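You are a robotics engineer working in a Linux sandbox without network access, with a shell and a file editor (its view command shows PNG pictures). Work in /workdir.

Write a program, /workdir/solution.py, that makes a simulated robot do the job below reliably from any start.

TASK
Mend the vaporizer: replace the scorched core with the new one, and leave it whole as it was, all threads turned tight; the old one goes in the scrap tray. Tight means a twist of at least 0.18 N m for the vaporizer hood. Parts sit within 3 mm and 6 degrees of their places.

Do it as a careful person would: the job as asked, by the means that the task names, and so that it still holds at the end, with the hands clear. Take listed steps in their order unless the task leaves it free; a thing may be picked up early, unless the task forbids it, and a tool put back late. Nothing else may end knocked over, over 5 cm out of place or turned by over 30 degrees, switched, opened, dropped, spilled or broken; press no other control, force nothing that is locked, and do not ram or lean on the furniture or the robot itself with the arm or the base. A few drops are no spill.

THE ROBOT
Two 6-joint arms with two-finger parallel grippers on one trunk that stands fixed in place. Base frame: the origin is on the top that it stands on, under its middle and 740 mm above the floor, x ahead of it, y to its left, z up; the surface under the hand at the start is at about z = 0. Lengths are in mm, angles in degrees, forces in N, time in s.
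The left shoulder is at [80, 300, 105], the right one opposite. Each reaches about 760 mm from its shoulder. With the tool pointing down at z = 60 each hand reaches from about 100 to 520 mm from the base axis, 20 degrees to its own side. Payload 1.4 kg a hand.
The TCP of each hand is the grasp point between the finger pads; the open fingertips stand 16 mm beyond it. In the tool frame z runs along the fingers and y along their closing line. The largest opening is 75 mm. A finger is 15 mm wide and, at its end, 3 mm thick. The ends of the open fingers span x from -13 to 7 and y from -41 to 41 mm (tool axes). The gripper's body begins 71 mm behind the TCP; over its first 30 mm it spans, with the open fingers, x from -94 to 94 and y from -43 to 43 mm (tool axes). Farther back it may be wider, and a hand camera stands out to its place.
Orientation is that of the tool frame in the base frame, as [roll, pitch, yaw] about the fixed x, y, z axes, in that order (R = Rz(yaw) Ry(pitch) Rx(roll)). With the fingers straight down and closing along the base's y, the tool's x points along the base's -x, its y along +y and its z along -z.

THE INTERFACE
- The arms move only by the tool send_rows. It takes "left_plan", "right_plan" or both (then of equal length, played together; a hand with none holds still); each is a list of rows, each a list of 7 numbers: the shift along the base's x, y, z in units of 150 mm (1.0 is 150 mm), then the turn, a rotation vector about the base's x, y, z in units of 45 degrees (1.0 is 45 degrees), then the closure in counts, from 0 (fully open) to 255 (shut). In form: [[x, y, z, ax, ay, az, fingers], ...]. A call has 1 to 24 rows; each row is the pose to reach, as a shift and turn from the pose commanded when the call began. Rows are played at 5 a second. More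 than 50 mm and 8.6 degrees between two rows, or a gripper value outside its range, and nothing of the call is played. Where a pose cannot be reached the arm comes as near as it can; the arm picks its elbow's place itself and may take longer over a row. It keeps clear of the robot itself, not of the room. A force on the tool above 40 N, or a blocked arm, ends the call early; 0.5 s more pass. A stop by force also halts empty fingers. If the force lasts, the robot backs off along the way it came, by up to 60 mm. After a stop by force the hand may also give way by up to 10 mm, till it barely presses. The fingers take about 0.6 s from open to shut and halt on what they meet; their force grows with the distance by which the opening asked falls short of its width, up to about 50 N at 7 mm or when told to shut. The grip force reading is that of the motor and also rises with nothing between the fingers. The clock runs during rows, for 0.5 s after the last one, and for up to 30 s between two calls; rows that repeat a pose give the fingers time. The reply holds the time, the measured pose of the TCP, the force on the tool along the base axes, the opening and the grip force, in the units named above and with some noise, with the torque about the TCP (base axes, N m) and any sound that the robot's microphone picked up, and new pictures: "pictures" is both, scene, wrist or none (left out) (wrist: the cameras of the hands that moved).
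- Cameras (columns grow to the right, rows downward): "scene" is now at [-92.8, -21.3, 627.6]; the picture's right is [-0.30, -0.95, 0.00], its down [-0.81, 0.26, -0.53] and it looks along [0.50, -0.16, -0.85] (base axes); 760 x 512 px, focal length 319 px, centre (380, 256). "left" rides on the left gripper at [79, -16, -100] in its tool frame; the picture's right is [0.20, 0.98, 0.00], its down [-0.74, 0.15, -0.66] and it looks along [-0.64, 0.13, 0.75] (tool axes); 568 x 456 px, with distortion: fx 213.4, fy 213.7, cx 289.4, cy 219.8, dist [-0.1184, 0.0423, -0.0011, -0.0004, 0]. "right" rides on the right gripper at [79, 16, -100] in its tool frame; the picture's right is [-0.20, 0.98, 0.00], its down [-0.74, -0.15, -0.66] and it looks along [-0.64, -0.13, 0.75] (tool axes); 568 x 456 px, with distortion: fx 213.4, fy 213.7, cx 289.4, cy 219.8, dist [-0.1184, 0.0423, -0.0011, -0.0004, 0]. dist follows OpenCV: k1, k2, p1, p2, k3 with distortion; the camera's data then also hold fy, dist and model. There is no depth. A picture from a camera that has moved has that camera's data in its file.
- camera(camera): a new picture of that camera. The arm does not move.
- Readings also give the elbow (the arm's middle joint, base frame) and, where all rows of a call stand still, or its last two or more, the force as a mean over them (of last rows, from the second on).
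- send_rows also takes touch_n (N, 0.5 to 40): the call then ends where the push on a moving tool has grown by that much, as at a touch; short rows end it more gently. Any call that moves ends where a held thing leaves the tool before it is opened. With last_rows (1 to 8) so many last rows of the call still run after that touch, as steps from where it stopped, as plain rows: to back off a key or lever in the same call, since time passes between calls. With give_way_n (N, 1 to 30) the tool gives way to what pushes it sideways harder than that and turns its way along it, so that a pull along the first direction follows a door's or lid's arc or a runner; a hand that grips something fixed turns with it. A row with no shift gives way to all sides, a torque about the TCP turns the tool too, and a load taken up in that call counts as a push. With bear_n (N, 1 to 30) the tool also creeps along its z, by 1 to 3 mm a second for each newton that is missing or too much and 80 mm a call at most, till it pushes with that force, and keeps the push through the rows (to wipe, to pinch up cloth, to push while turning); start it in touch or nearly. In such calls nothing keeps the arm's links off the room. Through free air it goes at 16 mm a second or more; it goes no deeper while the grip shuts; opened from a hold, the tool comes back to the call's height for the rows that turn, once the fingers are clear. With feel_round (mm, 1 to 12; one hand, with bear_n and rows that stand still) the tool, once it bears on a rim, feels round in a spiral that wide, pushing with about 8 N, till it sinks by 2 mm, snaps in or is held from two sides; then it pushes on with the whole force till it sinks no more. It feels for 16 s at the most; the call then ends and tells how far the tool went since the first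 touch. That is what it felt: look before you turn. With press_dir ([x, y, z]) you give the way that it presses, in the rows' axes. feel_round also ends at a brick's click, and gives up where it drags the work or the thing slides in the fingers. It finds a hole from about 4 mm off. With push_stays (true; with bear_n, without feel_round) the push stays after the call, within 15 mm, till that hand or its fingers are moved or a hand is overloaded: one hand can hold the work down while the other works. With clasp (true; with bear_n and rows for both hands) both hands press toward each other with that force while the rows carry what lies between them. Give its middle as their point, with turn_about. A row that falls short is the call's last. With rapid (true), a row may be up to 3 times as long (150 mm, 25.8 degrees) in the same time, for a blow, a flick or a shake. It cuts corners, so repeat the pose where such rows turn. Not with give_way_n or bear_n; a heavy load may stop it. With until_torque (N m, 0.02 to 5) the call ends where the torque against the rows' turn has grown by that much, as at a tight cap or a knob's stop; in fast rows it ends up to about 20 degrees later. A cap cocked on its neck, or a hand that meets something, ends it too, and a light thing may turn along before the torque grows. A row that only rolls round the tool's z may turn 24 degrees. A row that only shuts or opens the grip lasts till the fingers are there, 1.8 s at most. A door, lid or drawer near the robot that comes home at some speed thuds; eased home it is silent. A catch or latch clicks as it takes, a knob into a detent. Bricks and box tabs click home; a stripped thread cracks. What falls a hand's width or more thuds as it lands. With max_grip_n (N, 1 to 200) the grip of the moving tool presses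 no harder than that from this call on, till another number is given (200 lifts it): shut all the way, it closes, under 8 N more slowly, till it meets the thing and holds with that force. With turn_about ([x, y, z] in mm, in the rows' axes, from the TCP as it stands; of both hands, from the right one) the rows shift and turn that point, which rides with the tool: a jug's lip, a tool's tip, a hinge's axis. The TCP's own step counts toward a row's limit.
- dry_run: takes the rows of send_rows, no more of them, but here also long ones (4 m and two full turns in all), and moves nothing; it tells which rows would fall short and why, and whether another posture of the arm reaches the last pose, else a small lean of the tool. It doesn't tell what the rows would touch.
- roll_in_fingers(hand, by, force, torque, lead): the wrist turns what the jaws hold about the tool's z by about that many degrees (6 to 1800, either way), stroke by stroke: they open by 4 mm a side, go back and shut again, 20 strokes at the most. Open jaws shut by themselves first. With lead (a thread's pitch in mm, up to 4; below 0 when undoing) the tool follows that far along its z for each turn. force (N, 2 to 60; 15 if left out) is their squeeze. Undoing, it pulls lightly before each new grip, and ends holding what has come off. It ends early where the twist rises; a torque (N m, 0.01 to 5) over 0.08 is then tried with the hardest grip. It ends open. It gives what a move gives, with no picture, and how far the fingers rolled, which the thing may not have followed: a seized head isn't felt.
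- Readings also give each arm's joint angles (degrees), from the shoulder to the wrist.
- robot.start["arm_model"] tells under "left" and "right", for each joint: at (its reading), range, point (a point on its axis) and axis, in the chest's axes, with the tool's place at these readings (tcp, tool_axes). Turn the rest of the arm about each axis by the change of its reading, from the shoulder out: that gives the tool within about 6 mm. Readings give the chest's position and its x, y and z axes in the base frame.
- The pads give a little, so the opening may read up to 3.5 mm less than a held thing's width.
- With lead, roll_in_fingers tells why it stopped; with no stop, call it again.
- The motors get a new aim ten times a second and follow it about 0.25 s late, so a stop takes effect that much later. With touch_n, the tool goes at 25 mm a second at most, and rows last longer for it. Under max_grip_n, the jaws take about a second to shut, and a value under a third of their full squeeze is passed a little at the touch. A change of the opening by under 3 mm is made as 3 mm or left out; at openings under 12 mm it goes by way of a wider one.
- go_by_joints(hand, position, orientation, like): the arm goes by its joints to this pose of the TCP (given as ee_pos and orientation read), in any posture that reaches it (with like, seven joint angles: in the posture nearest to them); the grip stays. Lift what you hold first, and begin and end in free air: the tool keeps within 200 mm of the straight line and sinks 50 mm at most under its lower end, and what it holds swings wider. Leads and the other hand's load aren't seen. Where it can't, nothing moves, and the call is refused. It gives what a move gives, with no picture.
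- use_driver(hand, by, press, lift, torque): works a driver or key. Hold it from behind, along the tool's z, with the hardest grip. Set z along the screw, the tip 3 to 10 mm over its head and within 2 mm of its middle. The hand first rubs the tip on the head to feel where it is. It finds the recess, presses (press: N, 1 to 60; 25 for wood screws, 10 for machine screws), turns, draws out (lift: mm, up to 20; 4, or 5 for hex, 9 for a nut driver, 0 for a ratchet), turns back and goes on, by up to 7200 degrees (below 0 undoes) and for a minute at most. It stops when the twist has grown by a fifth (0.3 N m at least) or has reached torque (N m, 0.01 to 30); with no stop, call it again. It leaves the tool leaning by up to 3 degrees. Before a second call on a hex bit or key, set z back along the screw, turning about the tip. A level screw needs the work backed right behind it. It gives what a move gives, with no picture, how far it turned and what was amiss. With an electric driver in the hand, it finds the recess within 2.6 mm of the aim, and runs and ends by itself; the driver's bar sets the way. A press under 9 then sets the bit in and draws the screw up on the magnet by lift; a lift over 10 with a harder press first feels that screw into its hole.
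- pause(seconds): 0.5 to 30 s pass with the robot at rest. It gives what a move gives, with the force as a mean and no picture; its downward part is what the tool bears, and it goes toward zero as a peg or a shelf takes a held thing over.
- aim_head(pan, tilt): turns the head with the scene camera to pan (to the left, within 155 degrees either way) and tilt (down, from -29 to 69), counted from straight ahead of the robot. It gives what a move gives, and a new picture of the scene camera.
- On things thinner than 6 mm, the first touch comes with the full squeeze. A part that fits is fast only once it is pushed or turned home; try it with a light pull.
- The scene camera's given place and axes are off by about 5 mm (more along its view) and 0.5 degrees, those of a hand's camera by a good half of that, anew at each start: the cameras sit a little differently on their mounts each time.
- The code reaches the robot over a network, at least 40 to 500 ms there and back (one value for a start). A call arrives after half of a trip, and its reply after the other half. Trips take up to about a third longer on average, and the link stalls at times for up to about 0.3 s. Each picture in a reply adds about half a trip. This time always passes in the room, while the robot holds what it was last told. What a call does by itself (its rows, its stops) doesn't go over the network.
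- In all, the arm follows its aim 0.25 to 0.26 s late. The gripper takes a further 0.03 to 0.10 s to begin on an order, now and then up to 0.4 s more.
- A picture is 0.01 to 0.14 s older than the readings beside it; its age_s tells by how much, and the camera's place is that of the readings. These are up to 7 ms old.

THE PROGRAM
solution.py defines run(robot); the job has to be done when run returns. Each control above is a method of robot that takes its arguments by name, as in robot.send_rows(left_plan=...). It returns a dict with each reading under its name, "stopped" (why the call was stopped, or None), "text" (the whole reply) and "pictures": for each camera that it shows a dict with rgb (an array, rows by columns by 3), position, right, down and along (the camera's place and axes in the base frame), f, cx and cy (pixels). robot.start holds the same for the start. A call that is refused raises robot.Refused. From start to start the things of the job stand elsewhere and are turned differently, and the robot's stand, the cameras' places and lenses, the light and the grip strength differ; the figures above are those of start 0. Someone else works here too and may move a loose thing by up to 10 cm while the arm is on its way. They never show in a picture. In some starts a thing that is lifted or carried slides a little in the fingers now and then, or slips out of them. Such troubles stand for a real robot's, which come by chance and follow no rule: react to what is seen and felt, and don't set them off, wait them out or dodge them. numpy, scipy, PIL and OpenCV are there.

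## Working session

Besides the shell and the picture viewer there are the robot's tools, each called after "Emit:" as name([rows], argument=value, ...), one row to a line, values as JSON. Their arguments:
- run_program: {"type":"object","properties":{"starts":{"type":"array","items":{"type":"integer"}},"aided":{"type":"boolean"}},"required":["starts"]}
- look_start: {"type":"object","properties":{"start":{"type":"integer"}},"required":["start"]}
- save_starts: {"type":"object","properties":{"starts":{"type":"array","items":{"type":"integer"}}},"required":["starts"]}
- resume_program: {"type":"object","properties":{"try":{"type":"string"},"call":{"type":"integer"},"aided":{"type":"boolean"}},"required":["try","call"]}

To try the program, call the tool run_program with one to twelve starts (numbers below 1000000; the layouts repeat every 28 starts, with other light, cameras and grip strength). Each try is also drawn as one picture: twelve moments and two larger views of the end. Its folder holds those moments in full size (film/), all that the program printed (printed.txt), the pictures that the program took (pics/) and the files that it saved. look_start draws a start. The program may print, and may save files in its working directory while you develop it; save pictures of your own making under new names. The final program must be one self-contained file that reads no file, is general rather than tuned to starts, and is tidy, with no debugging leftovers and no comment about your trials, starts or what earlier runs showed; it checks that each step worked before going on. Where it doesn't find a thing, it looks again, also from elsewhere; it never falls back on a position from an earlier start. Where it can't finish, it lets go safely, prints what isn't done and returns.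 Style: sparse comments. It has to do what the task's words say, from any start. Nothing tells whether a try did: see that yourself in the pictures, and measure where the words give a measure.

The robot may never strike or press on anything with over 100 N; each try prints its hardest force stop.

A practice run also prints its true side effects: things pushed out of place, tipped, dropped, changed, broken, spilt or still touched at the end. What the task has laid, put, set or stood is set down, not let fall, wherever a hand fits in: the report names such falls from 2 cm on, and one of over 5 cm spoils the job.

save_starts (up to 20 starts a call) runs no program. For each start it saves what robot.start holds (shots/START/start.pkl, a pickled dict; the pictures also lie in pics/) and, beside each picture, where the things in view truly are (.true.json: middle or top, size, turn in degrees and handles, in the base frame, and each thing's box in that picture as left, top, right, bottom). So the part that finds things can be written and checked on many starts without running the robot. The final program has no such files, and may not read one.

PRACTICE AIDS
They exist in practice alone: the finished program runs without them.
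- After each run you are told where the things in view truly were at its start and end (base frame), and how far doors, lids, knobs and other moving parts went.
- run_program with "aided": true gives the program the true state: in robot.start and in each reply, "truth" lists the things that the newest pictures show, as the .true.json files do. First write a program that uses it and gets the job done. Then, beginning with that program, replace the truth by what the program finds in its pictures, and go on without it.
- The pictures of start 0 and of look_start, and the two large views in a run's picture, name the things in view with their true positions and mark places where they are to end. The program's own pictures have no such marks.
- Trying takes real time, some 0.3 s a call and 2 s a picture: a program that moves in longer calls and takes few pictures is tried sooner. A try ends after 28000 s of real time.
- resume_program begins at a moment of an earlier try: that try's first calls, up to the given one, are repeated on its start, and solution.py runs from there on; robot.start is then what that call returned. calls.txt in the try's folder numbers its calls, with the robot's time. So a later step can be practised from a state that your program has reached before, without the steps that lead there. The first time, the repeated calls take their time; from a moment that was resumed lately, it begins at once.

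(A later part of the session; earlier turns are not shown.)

View /workdir/tmp/m0.png

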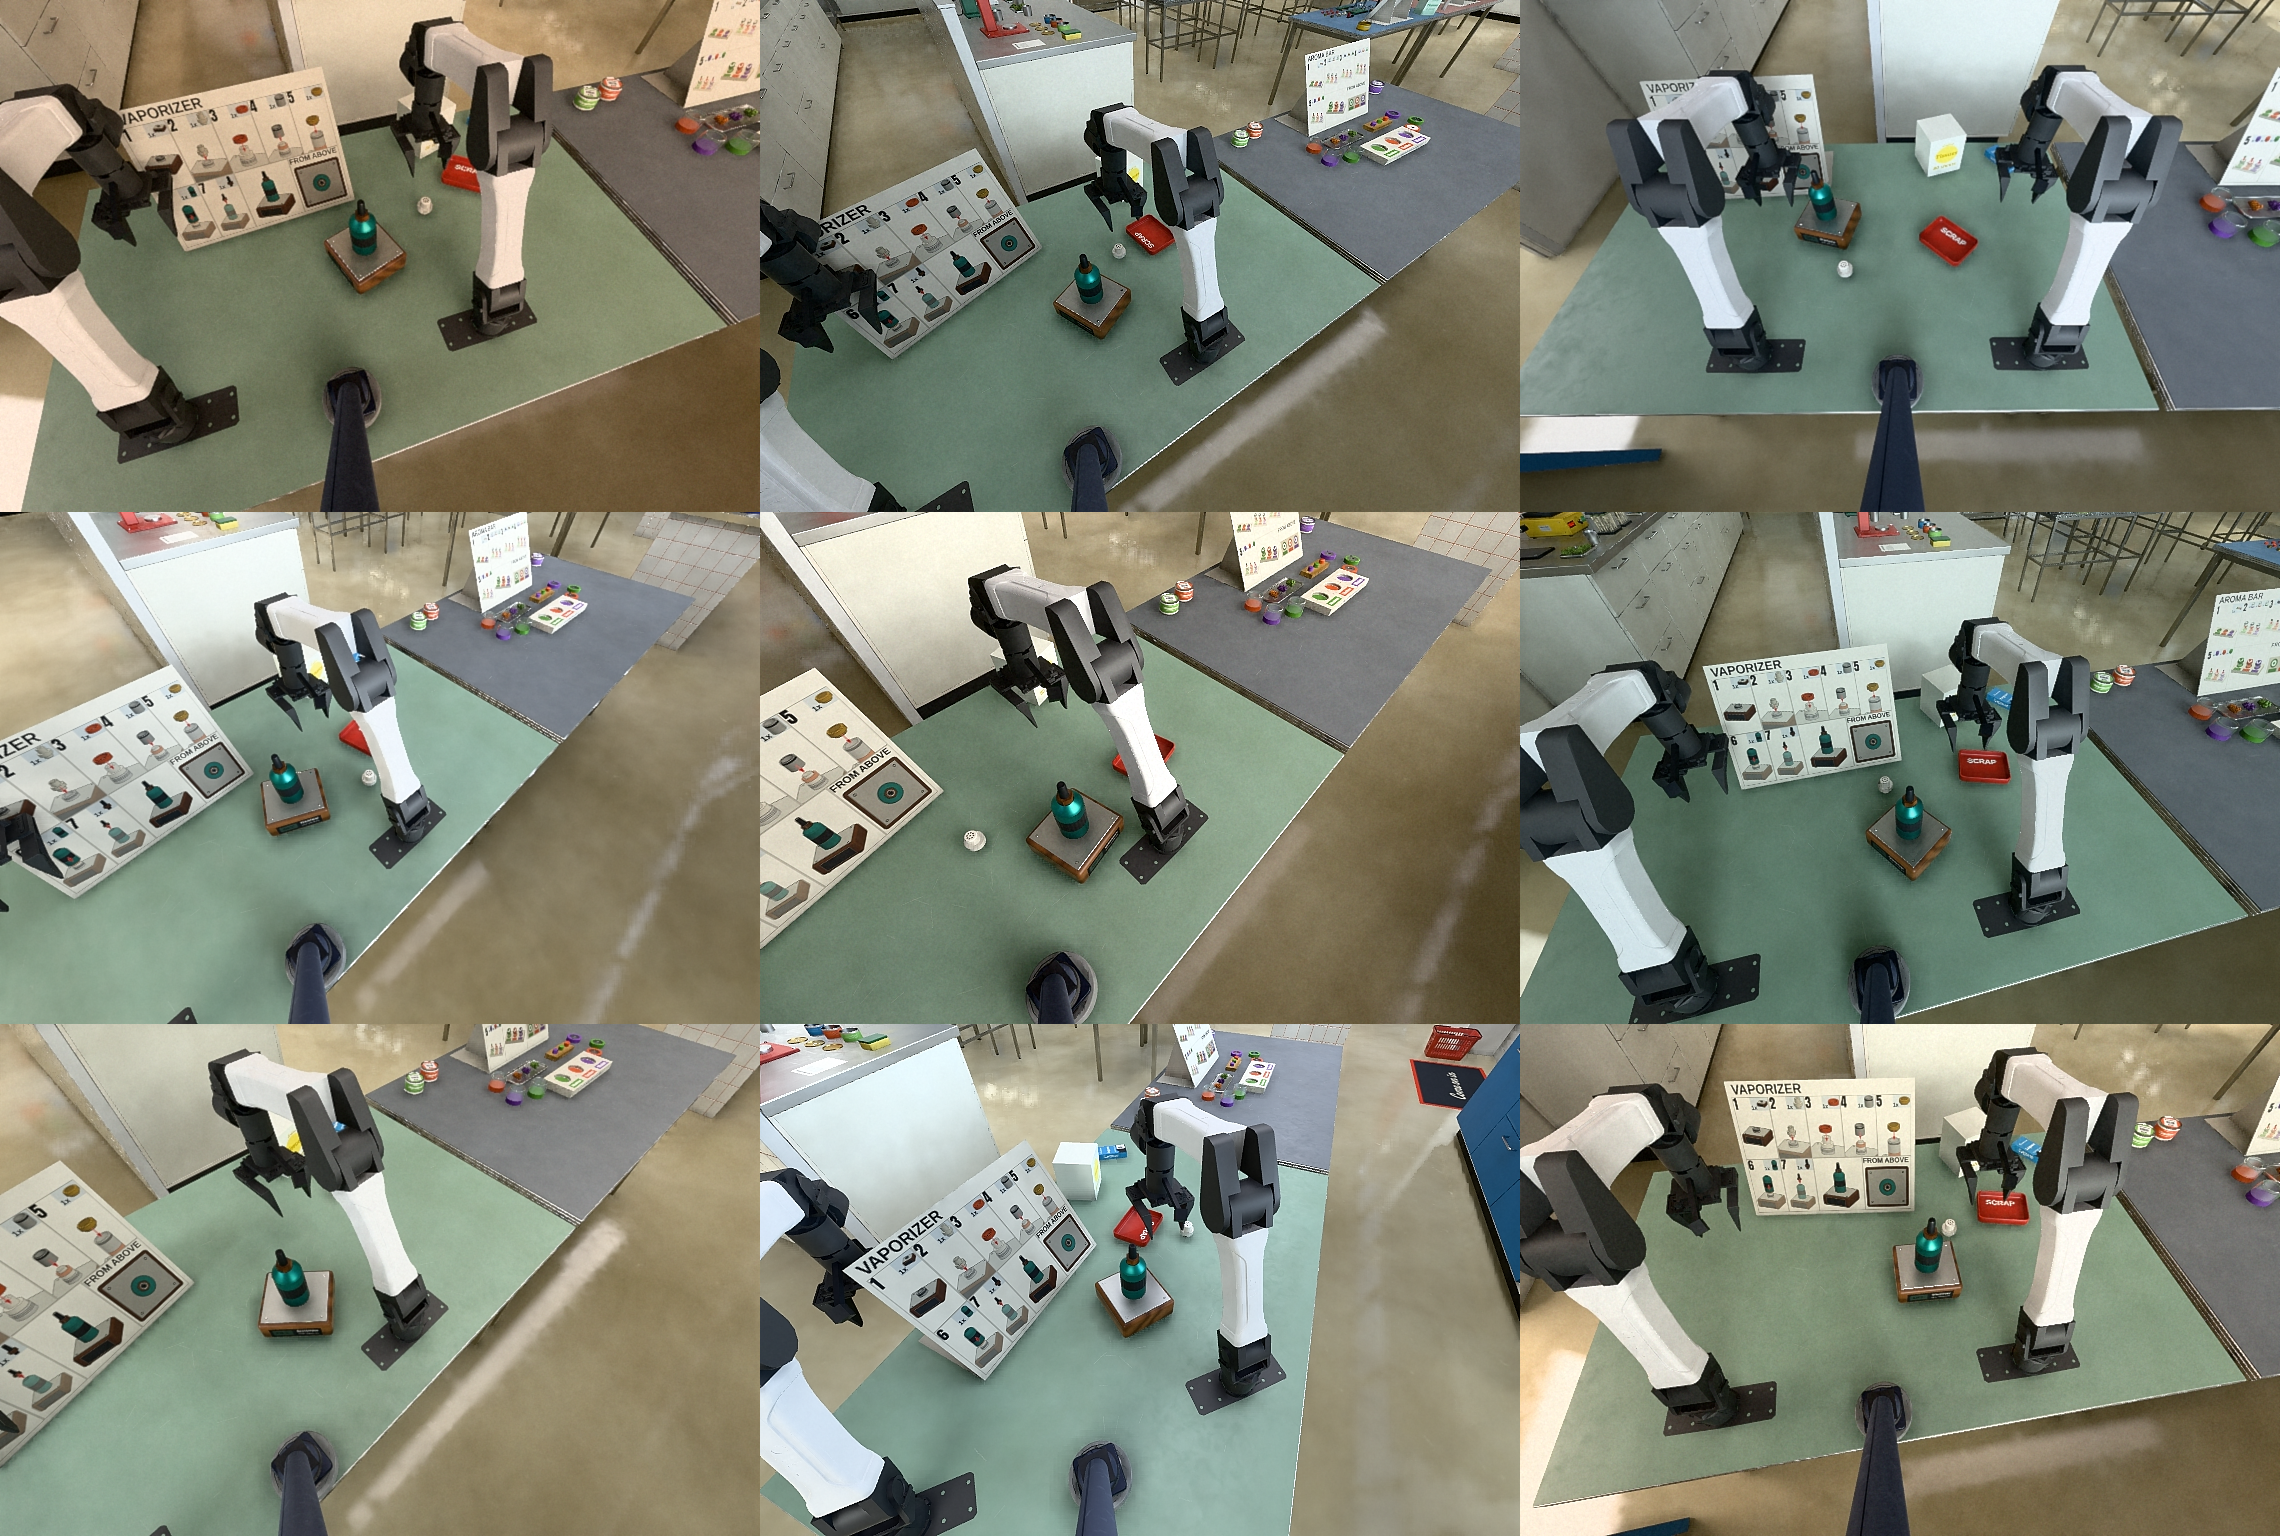

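View /workdir/tmp/m2.png

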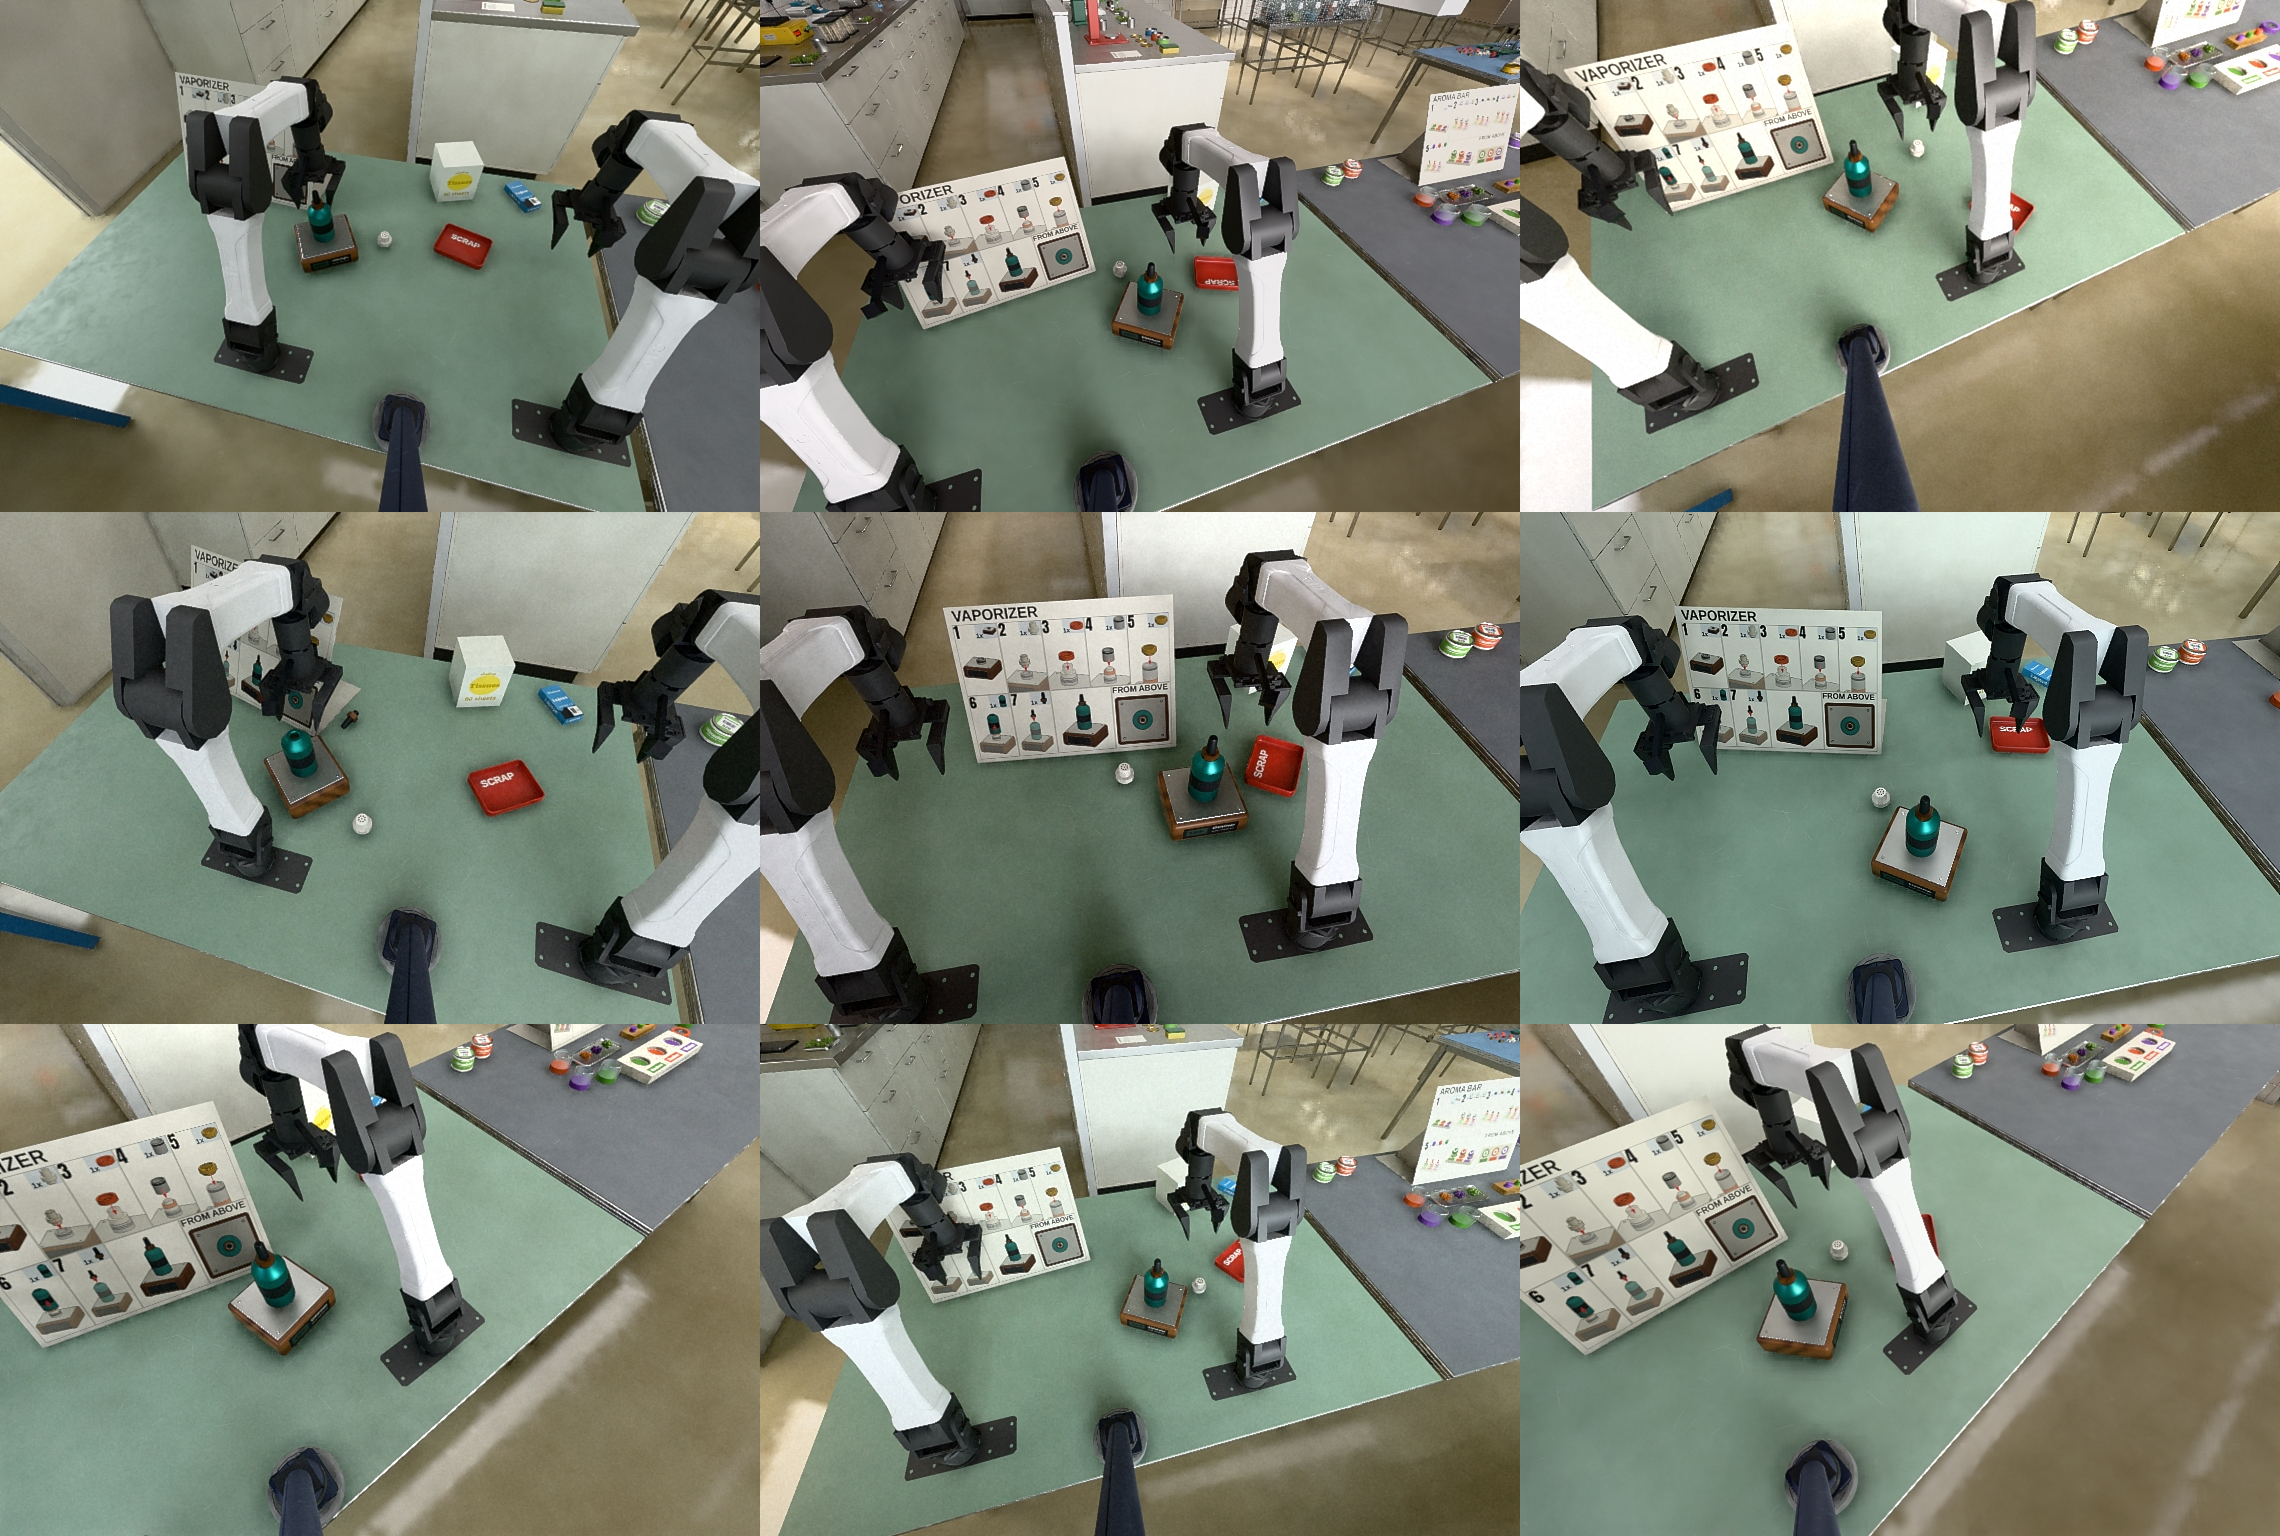

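```bash
cd /workdir; python3 -c "
from PIL import Image
a=Image.open('shots/22/pics/000_scene.png').crop((175,75,425,255)).resize((1000,720),Image.LANCZOS)
b=Image.open('shots/26/pics/000_scene.png').crop((0,70,290,340)).resize((1015,945),Image.LANCZOS)
im=Image.new('RGB',(2015,945));im.paste(a,(0,0));im.paste(b,(1000,0));im.save('tmp/a.png')
im=Image.new('RGB',(568*4,456*2))
for i,s in enumerate([21,27,18,2,7,12,15,16]):
    im.paste(Image.open(f'shots/{s}/pics/000_left.png').rotate(180),(568*(i%4),456*(i//4)))
im.save('tmp/b.png')
"
```

```text
(no output)
```

View /workdir/tmp/a.png

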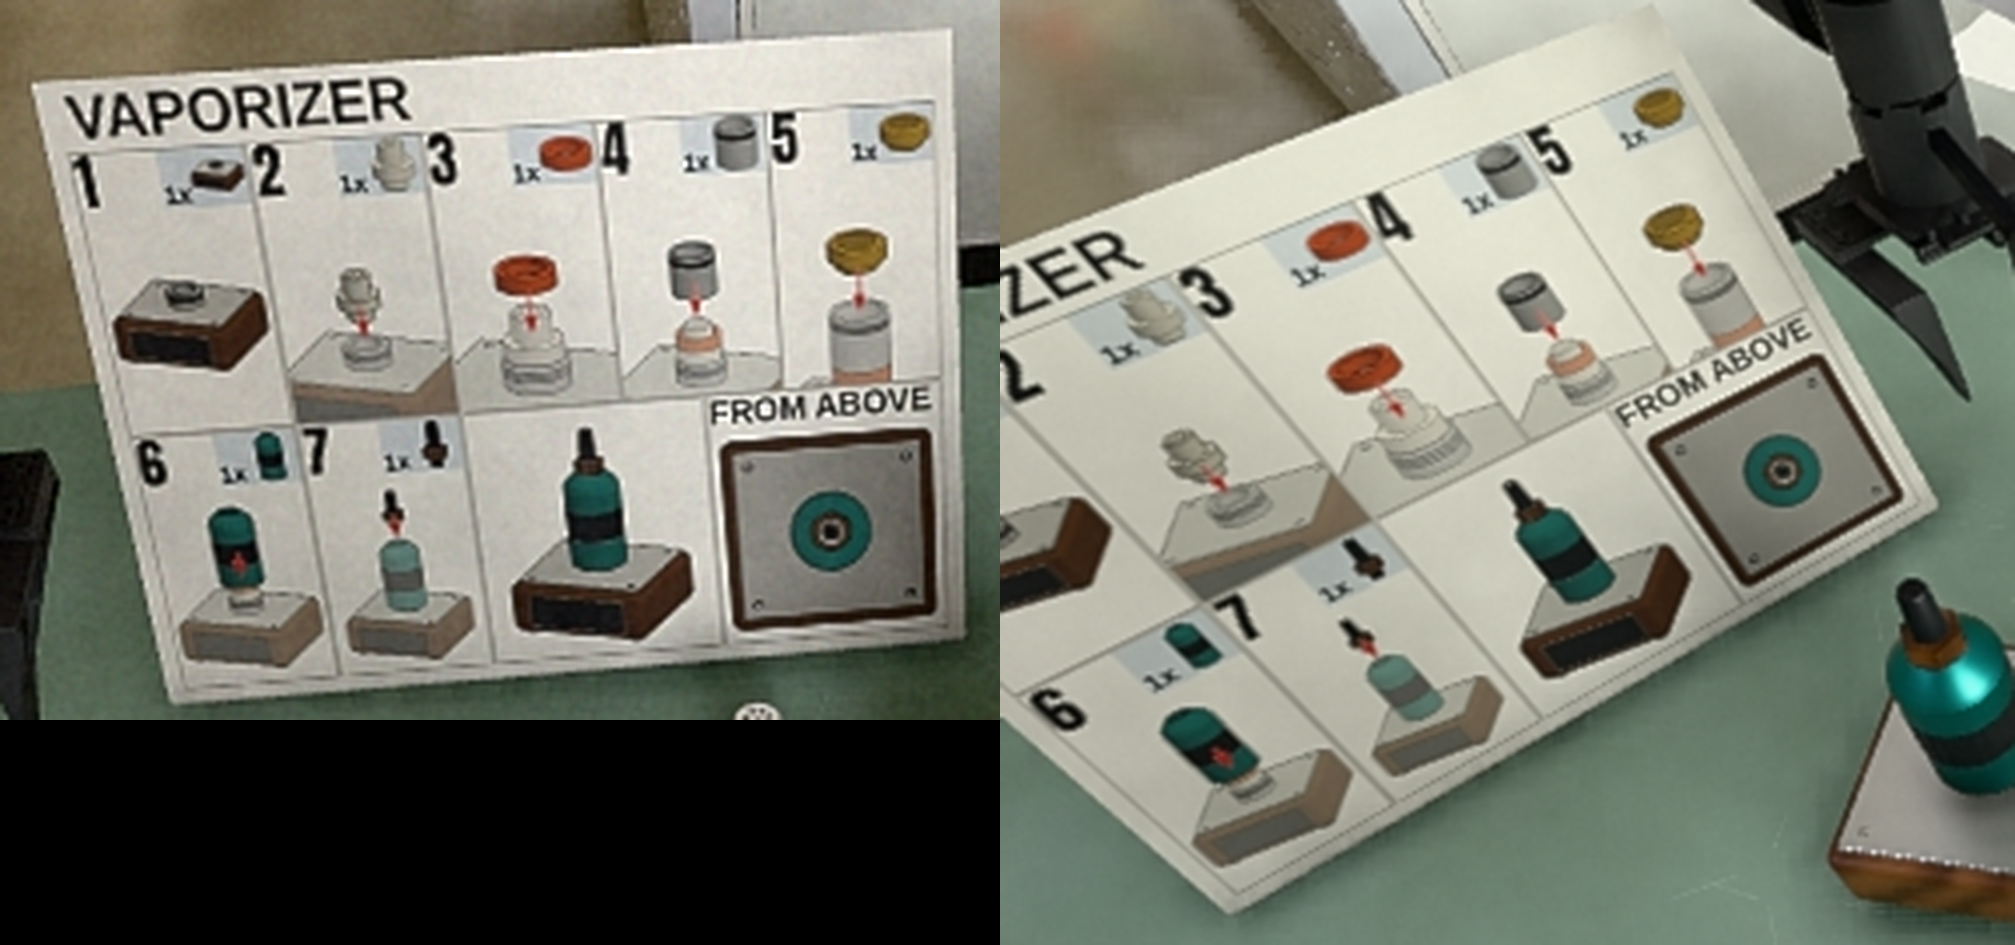

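View /workdir/tmp/b.png

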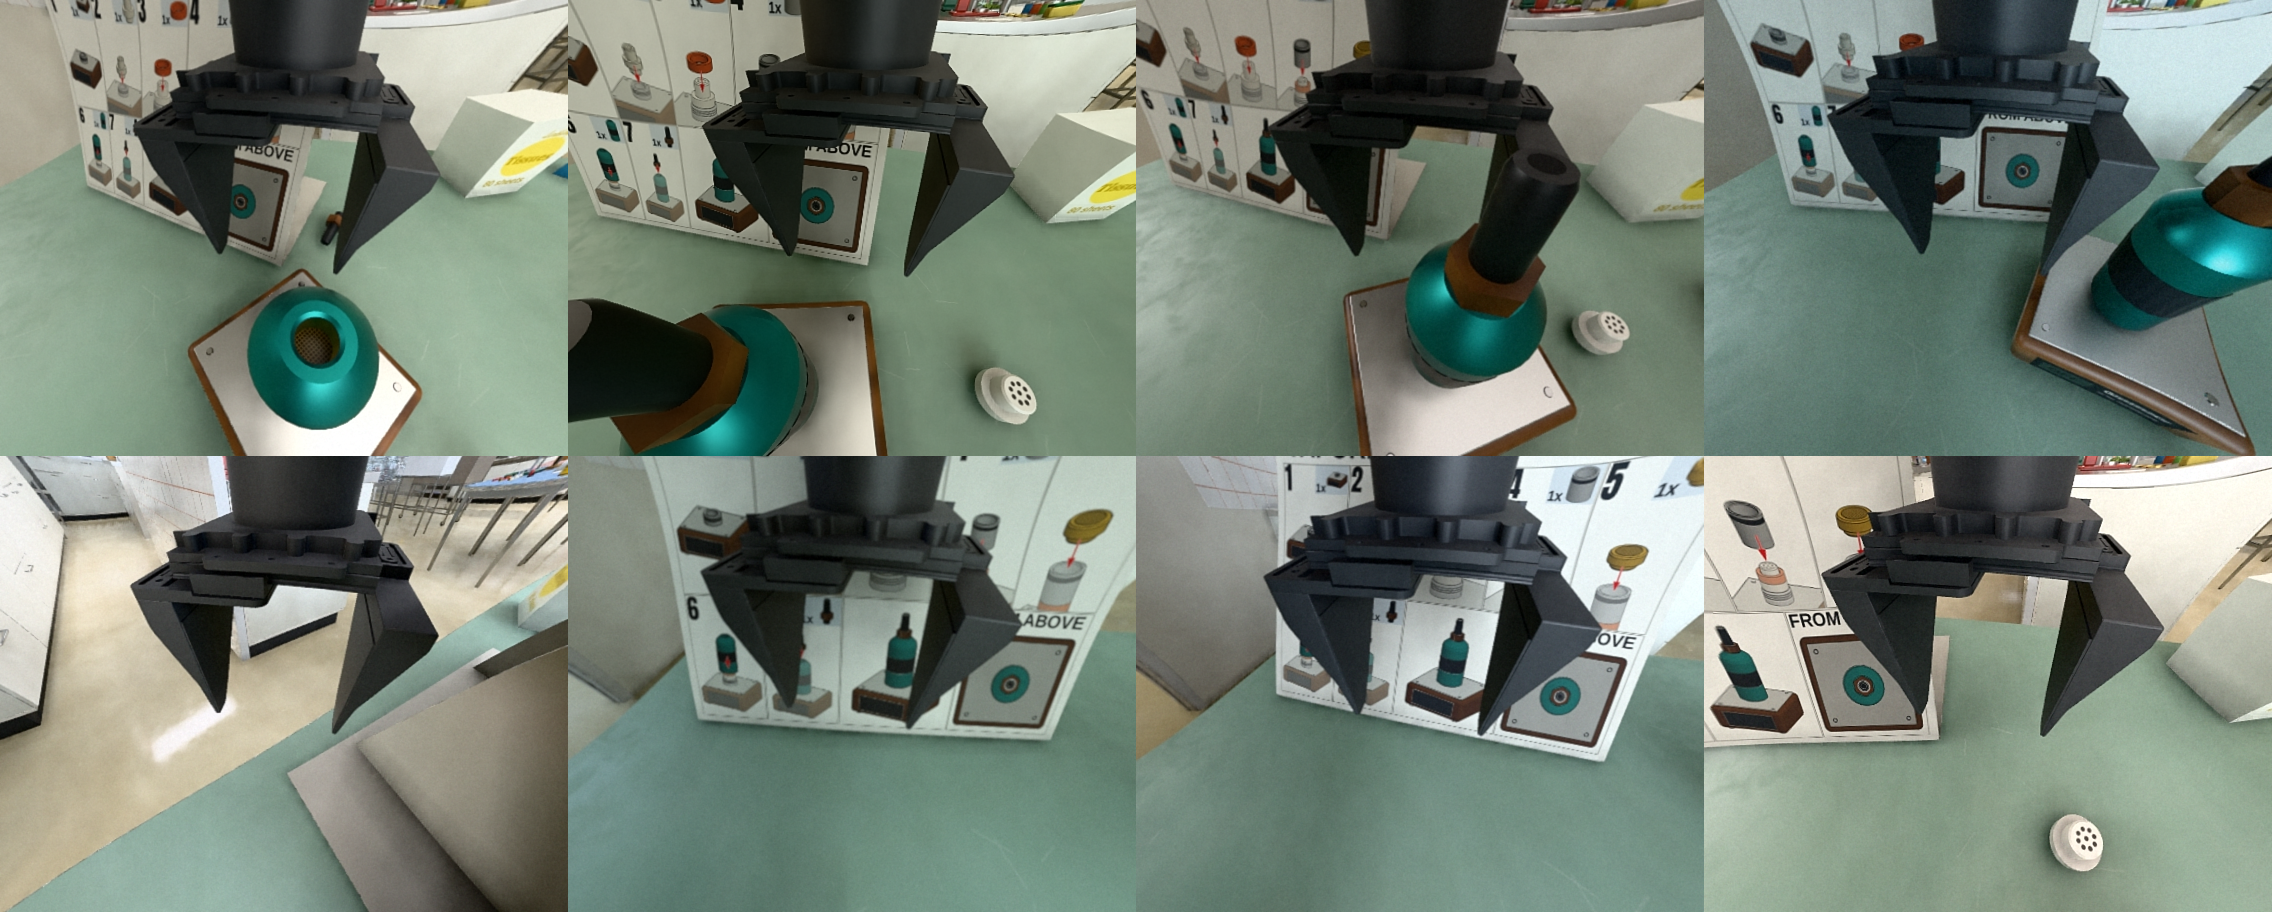

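```bash
cd /workdir; cat > solution.py <<'EOF'
import numpy as np, pickle, time
from scipy.spatial.transform import Rotation as Rot
LOG=[]
def RR(o): return Rot.from_euler('xyz',o,degrees=True).as_matrix()
def down(yaw): return Rot.from_euler('z',yaw,degrees=True).as_matrix()@np.diag([-1.,1,-1])
def run(robot):
    t0=time.time()
    s=robot.start; h='right'
    P=np.array(s[h+'_ee_pos']); R=RR(s[h+'_orientation'])
    def go(p,Rn,g=0,pic='wrist',speed=30,hold=1,**k):
        nonlocal P,R
        d=np.array(p,float)-P; rv=Rot.from_matrix(Rn@R.T).as_rotvec(degrees=True)
        n=int(max(1,np.ceil(np.linalg.norm(d)/speed),np.ceil(np.linalg.norm(rv)/8)))
        rows=[[*(d*i/n/150),*(rv*i/n/45),g] for i in range(1,n+1)]
        rows+=[rows[-1]]*hold
        kw={h+'_plan':[[float(x) for x in r] for r in rows]}
        if pic: kw['pictures']=pic
        r=robot.send_rows(**kw,**k)
        P=np.array(p,float);R=Rn
        LOG.append((P,R,r))
        print(np.round(P,1),np.round(np.array(r[h+'_ee_pos'])-P,1),np.round(Rot.from_matrix(RR(r[h+'_orientation'])@R.T).as_rotvec(degrees=True),1),r[h+'_joint angles'],r[h+'_ft_force'],r[h+'_torque'],r['stopped'],r['time'],round(time.time()-t0,1))
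        return r
    r=go([397,-295,260],down(0))
    print(r['text']); print([k for k in r])
    V=np.array([279,-105,0.])
    go(V+[0,0,260],down(40),pic='both')
    for y in (0,-40,0,40,80,120,80,40): go(V+[0,0,240],down(y))
    for d in ([40,40],[80,70],[40,-40],[-40,40],[0,0]): go(V+[*d,240],down(40))
    for z in (200,170,150,240): go(V+[0,0,z],down(40),pic='both')
    for ax in range(3):
        for k in list(range(1,9))+list(range(7,-9,-1))+list(range(-7,1)):
            d=np.zeros(3);d[ax]=k*1.5
            go(V+[0,0,245]+d,down(40),pic=None)
    go([397,-295,260],down(0))
    for g in (0,50,100,150,200,255,0):
        r=go([397,-295,200],down(0),g=g,hold=4);print(g,r[h+'_width'],r[h+'_finger_force'])
    for z in (120,80,55): go([371,-286,z],down(0))
    for x in (30,60,-30,-60): go([371+x,-286,70],down(0))
    pickle.dump((s,LOG),open('log.pkl','wb'))
EOF
```

```text
(no output)
```

Emit:
run_program(starts=[0], aided=true)

```text
start 0: the program ran to its end; ended at 170 s after 130 calls; force stops 1, the hardest at 43 N; side effects: vape base is still touched; picture: runs/003_start0/film.png
truly, at the start (base frame, mm): desk vaporizer middle [279.0, -105.0, 38.0], turned -161.0 degrees; new core middle [371.0, -286.0, 20.0], turned 101.0 degrees; mouthpiece middle [279.0, -105.0, 173.0], turned -161.0 degrees; vaporizer hood middle [279.0, -105.0, 110.0], turned -161.0 degrees; scrap tray inside top [445.0, -443.0, 4.0], turned -128.0 degrees; scrap tray middle [445.0, -443.0, 11.0], turned -128.0 degrees; tissue box middle [620.0, -380.0, 63.0], turned -71.0 degrees; leaflet middle [541.0, 87.0, 133.0], turned -86.0 degrees; vape box middle [620.0, -590.0, 11.0], turned -56.0 degrees
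truly, at the end (base frame, mm): desk vaporizer middle [360.0, -210.0, 65.0], turned -130.0 degrees; new core middle [429.0, -319.0, 20.0], turned 67.0 degrees; vaporizer hood middle [417.0, -257.0, 65.0], turned 50.0 degrees; scrap tray middle [455.0, -447.0, 11.0], turned -134.0 degrees; leaflet middle [541.0, 87.0, 133.0], turned -86.0 degrees; tissue box middle [620.0, -380.0, 63.0], turned -71.0 degrees
88.1, 85.1, -2.7] [-3.6, 3.7, 3.9] [0.17, -0.08, 0.19] None 145.0 162.9
[ 397. -295.  200.] [   0.3  -27.  -106.6] [-1.  -4.9 -0.5] [-3.1, 19.9, 0.0, 87.7, 67.5, 90.7, -2.6] [3.2, -2.6, 2.2] [0.2, 0.1, -0.1] None 147.0 170.4
0 74.8 0.0
[ 397. -295.  200.] [  -4.1  -25.3 -107. ] [-0.9 -3.6 -0.3] [-2.8, 20.1, 0.0, 87.7, 68.6, 90.8, -2.5] [2.2, -2.5, 2.3] [0.2, 0.07, -0.09] None 149.1 174.1
50 60.5 0.0
[ 397. -295.  200.] [  -7.9  -24.3 -109.5] [-0.5 -2.8 -0.3] [-2.8, 20.1, 0.0, 88.3, 68.8, 90.4, -2.5] [2.6, -1.8, 3.9] [0.22, 0.06, -0.04] None 151.1 178.3
100 45.4 0.0
[ 397. -295.  200.] [ -11.2  -22.1 -109.7] [-0.5 -1.7 -0. ] [-2.5, 20.2, 0.0, 88.3, 69.7, 90.4, -2.4] [-0.2, -2.4, 2.7] [0.17, 0.05, -0.06] None 153.1 182.6
150 31.1 0.2
[ 397. -295.  200.] [ -15.   -22.1 -109.2] [-0.5 -0.9 -0. ] [-2.5, 20.2, 0.0, 88.3, 70.5, 90.5, -2.4] [0.1, -0.8, 1.0] [-0.03, 0.01, 0.01] None 155.6 185.8
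200 16.2 0.0
[ 397. -295.  200.] [ -18.6  -20.5 -112.2] [ 0.1  0.1 -0. ] [-2.5, 20.5, 0.0, 88.8, 70.8, 90.0, -2.4] [0.1, -0.3, 0.7] [0.02, -0.03, 0.01] None 157.6 187.5
255 0.0 37.2
[ 397. -295.  200.] [ -10.3  -31.4 -110.7] [-2.1 -2.  -0.3] [-3.2, 20.3, 0.0, 88.4, 69.2, 92.0, -2.9] [2.8, -3.5, 3.4] [0.26, 0.1, -0.07] None 159.8 191.3
0 74.8 0.1
[ 371. -286.  120.] [ 25.7 -39.1 -36.7] [ -1.5 -11.8  -1.9] [-3.6, 13.4, 0.0, 98.2, 56.5, 90.9, -1.7] [-1.5, 0.5, 0.7] [-0.05, 0.04, 0.0] stopped in row 4 (right hand): the force on the tool passed its limit at 43 N (the readings are from after the stop); the commanded pose is now the measured one 161.4 195.0
[ 371. -286.   80.] [ 25.6 -39.1  -1.6] [ -0.2 -14.   -4.4] [-4.5, 11.6, 0.0, 101.6, 52.8, 89.6, 0.1] [0.8, -5.0, 23.3] [1.37, 1.04, -0.24] None 162.9 198.1
[ 371. -286.   55.] [ 25.5 -44.7 -18.6] [ -1.4 -12.8  -4.4] [-4.7, 15.0, 0.0, 107.2, 45.1, 90.8, -0.5] [-3.4, -5.1, 14.8] [0.89, -0.38, -0.12] None 164.1 203.9
[ 401. -286.   70.] [ 13.2 -44.2 -36.7] [-2.3 -9.4 -2.8] [-3.9, 21.7, 0.0, 98.8, 49.9, 91.8, -1.3] [-2.6, -3.0, 1.6] [0.16, -0.01, -0.05] None 165.5 207.9
[ 431. -286.   70.] [ 15.9 -45.8 -40.7] [ -2.6 -10.   -2.4] [-3.6, 28.4, 0.0, 90.0, 51.5, 92.2, -1.4] [-3.2, -1.9, -0.1] [0.09, -0.1, -0.01] None 166.8 211.6
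[ 341. -286.   70.] [ 44.2 -41.6 -36. ] [ -2.5 -15.4  -3.1] [-3.8, 10.4, 0.0, 113.6, 40.4, 91.8, -1.0] [5.3, -1.0, 1.3] [0.16, 0.15, -0.17] None 168.4 217.0
[ 311. -286.   70.] [ 49.  -43.1 -35.1] [ -2.7 -16.5  -3.5] [-4.3, 4.2, 0.0, 120.6, 38.5, 92.0, -1.0] [5.4, -2.5, 1.5] [0.11, 0.17, -0.21] None 169.7 219.8
```

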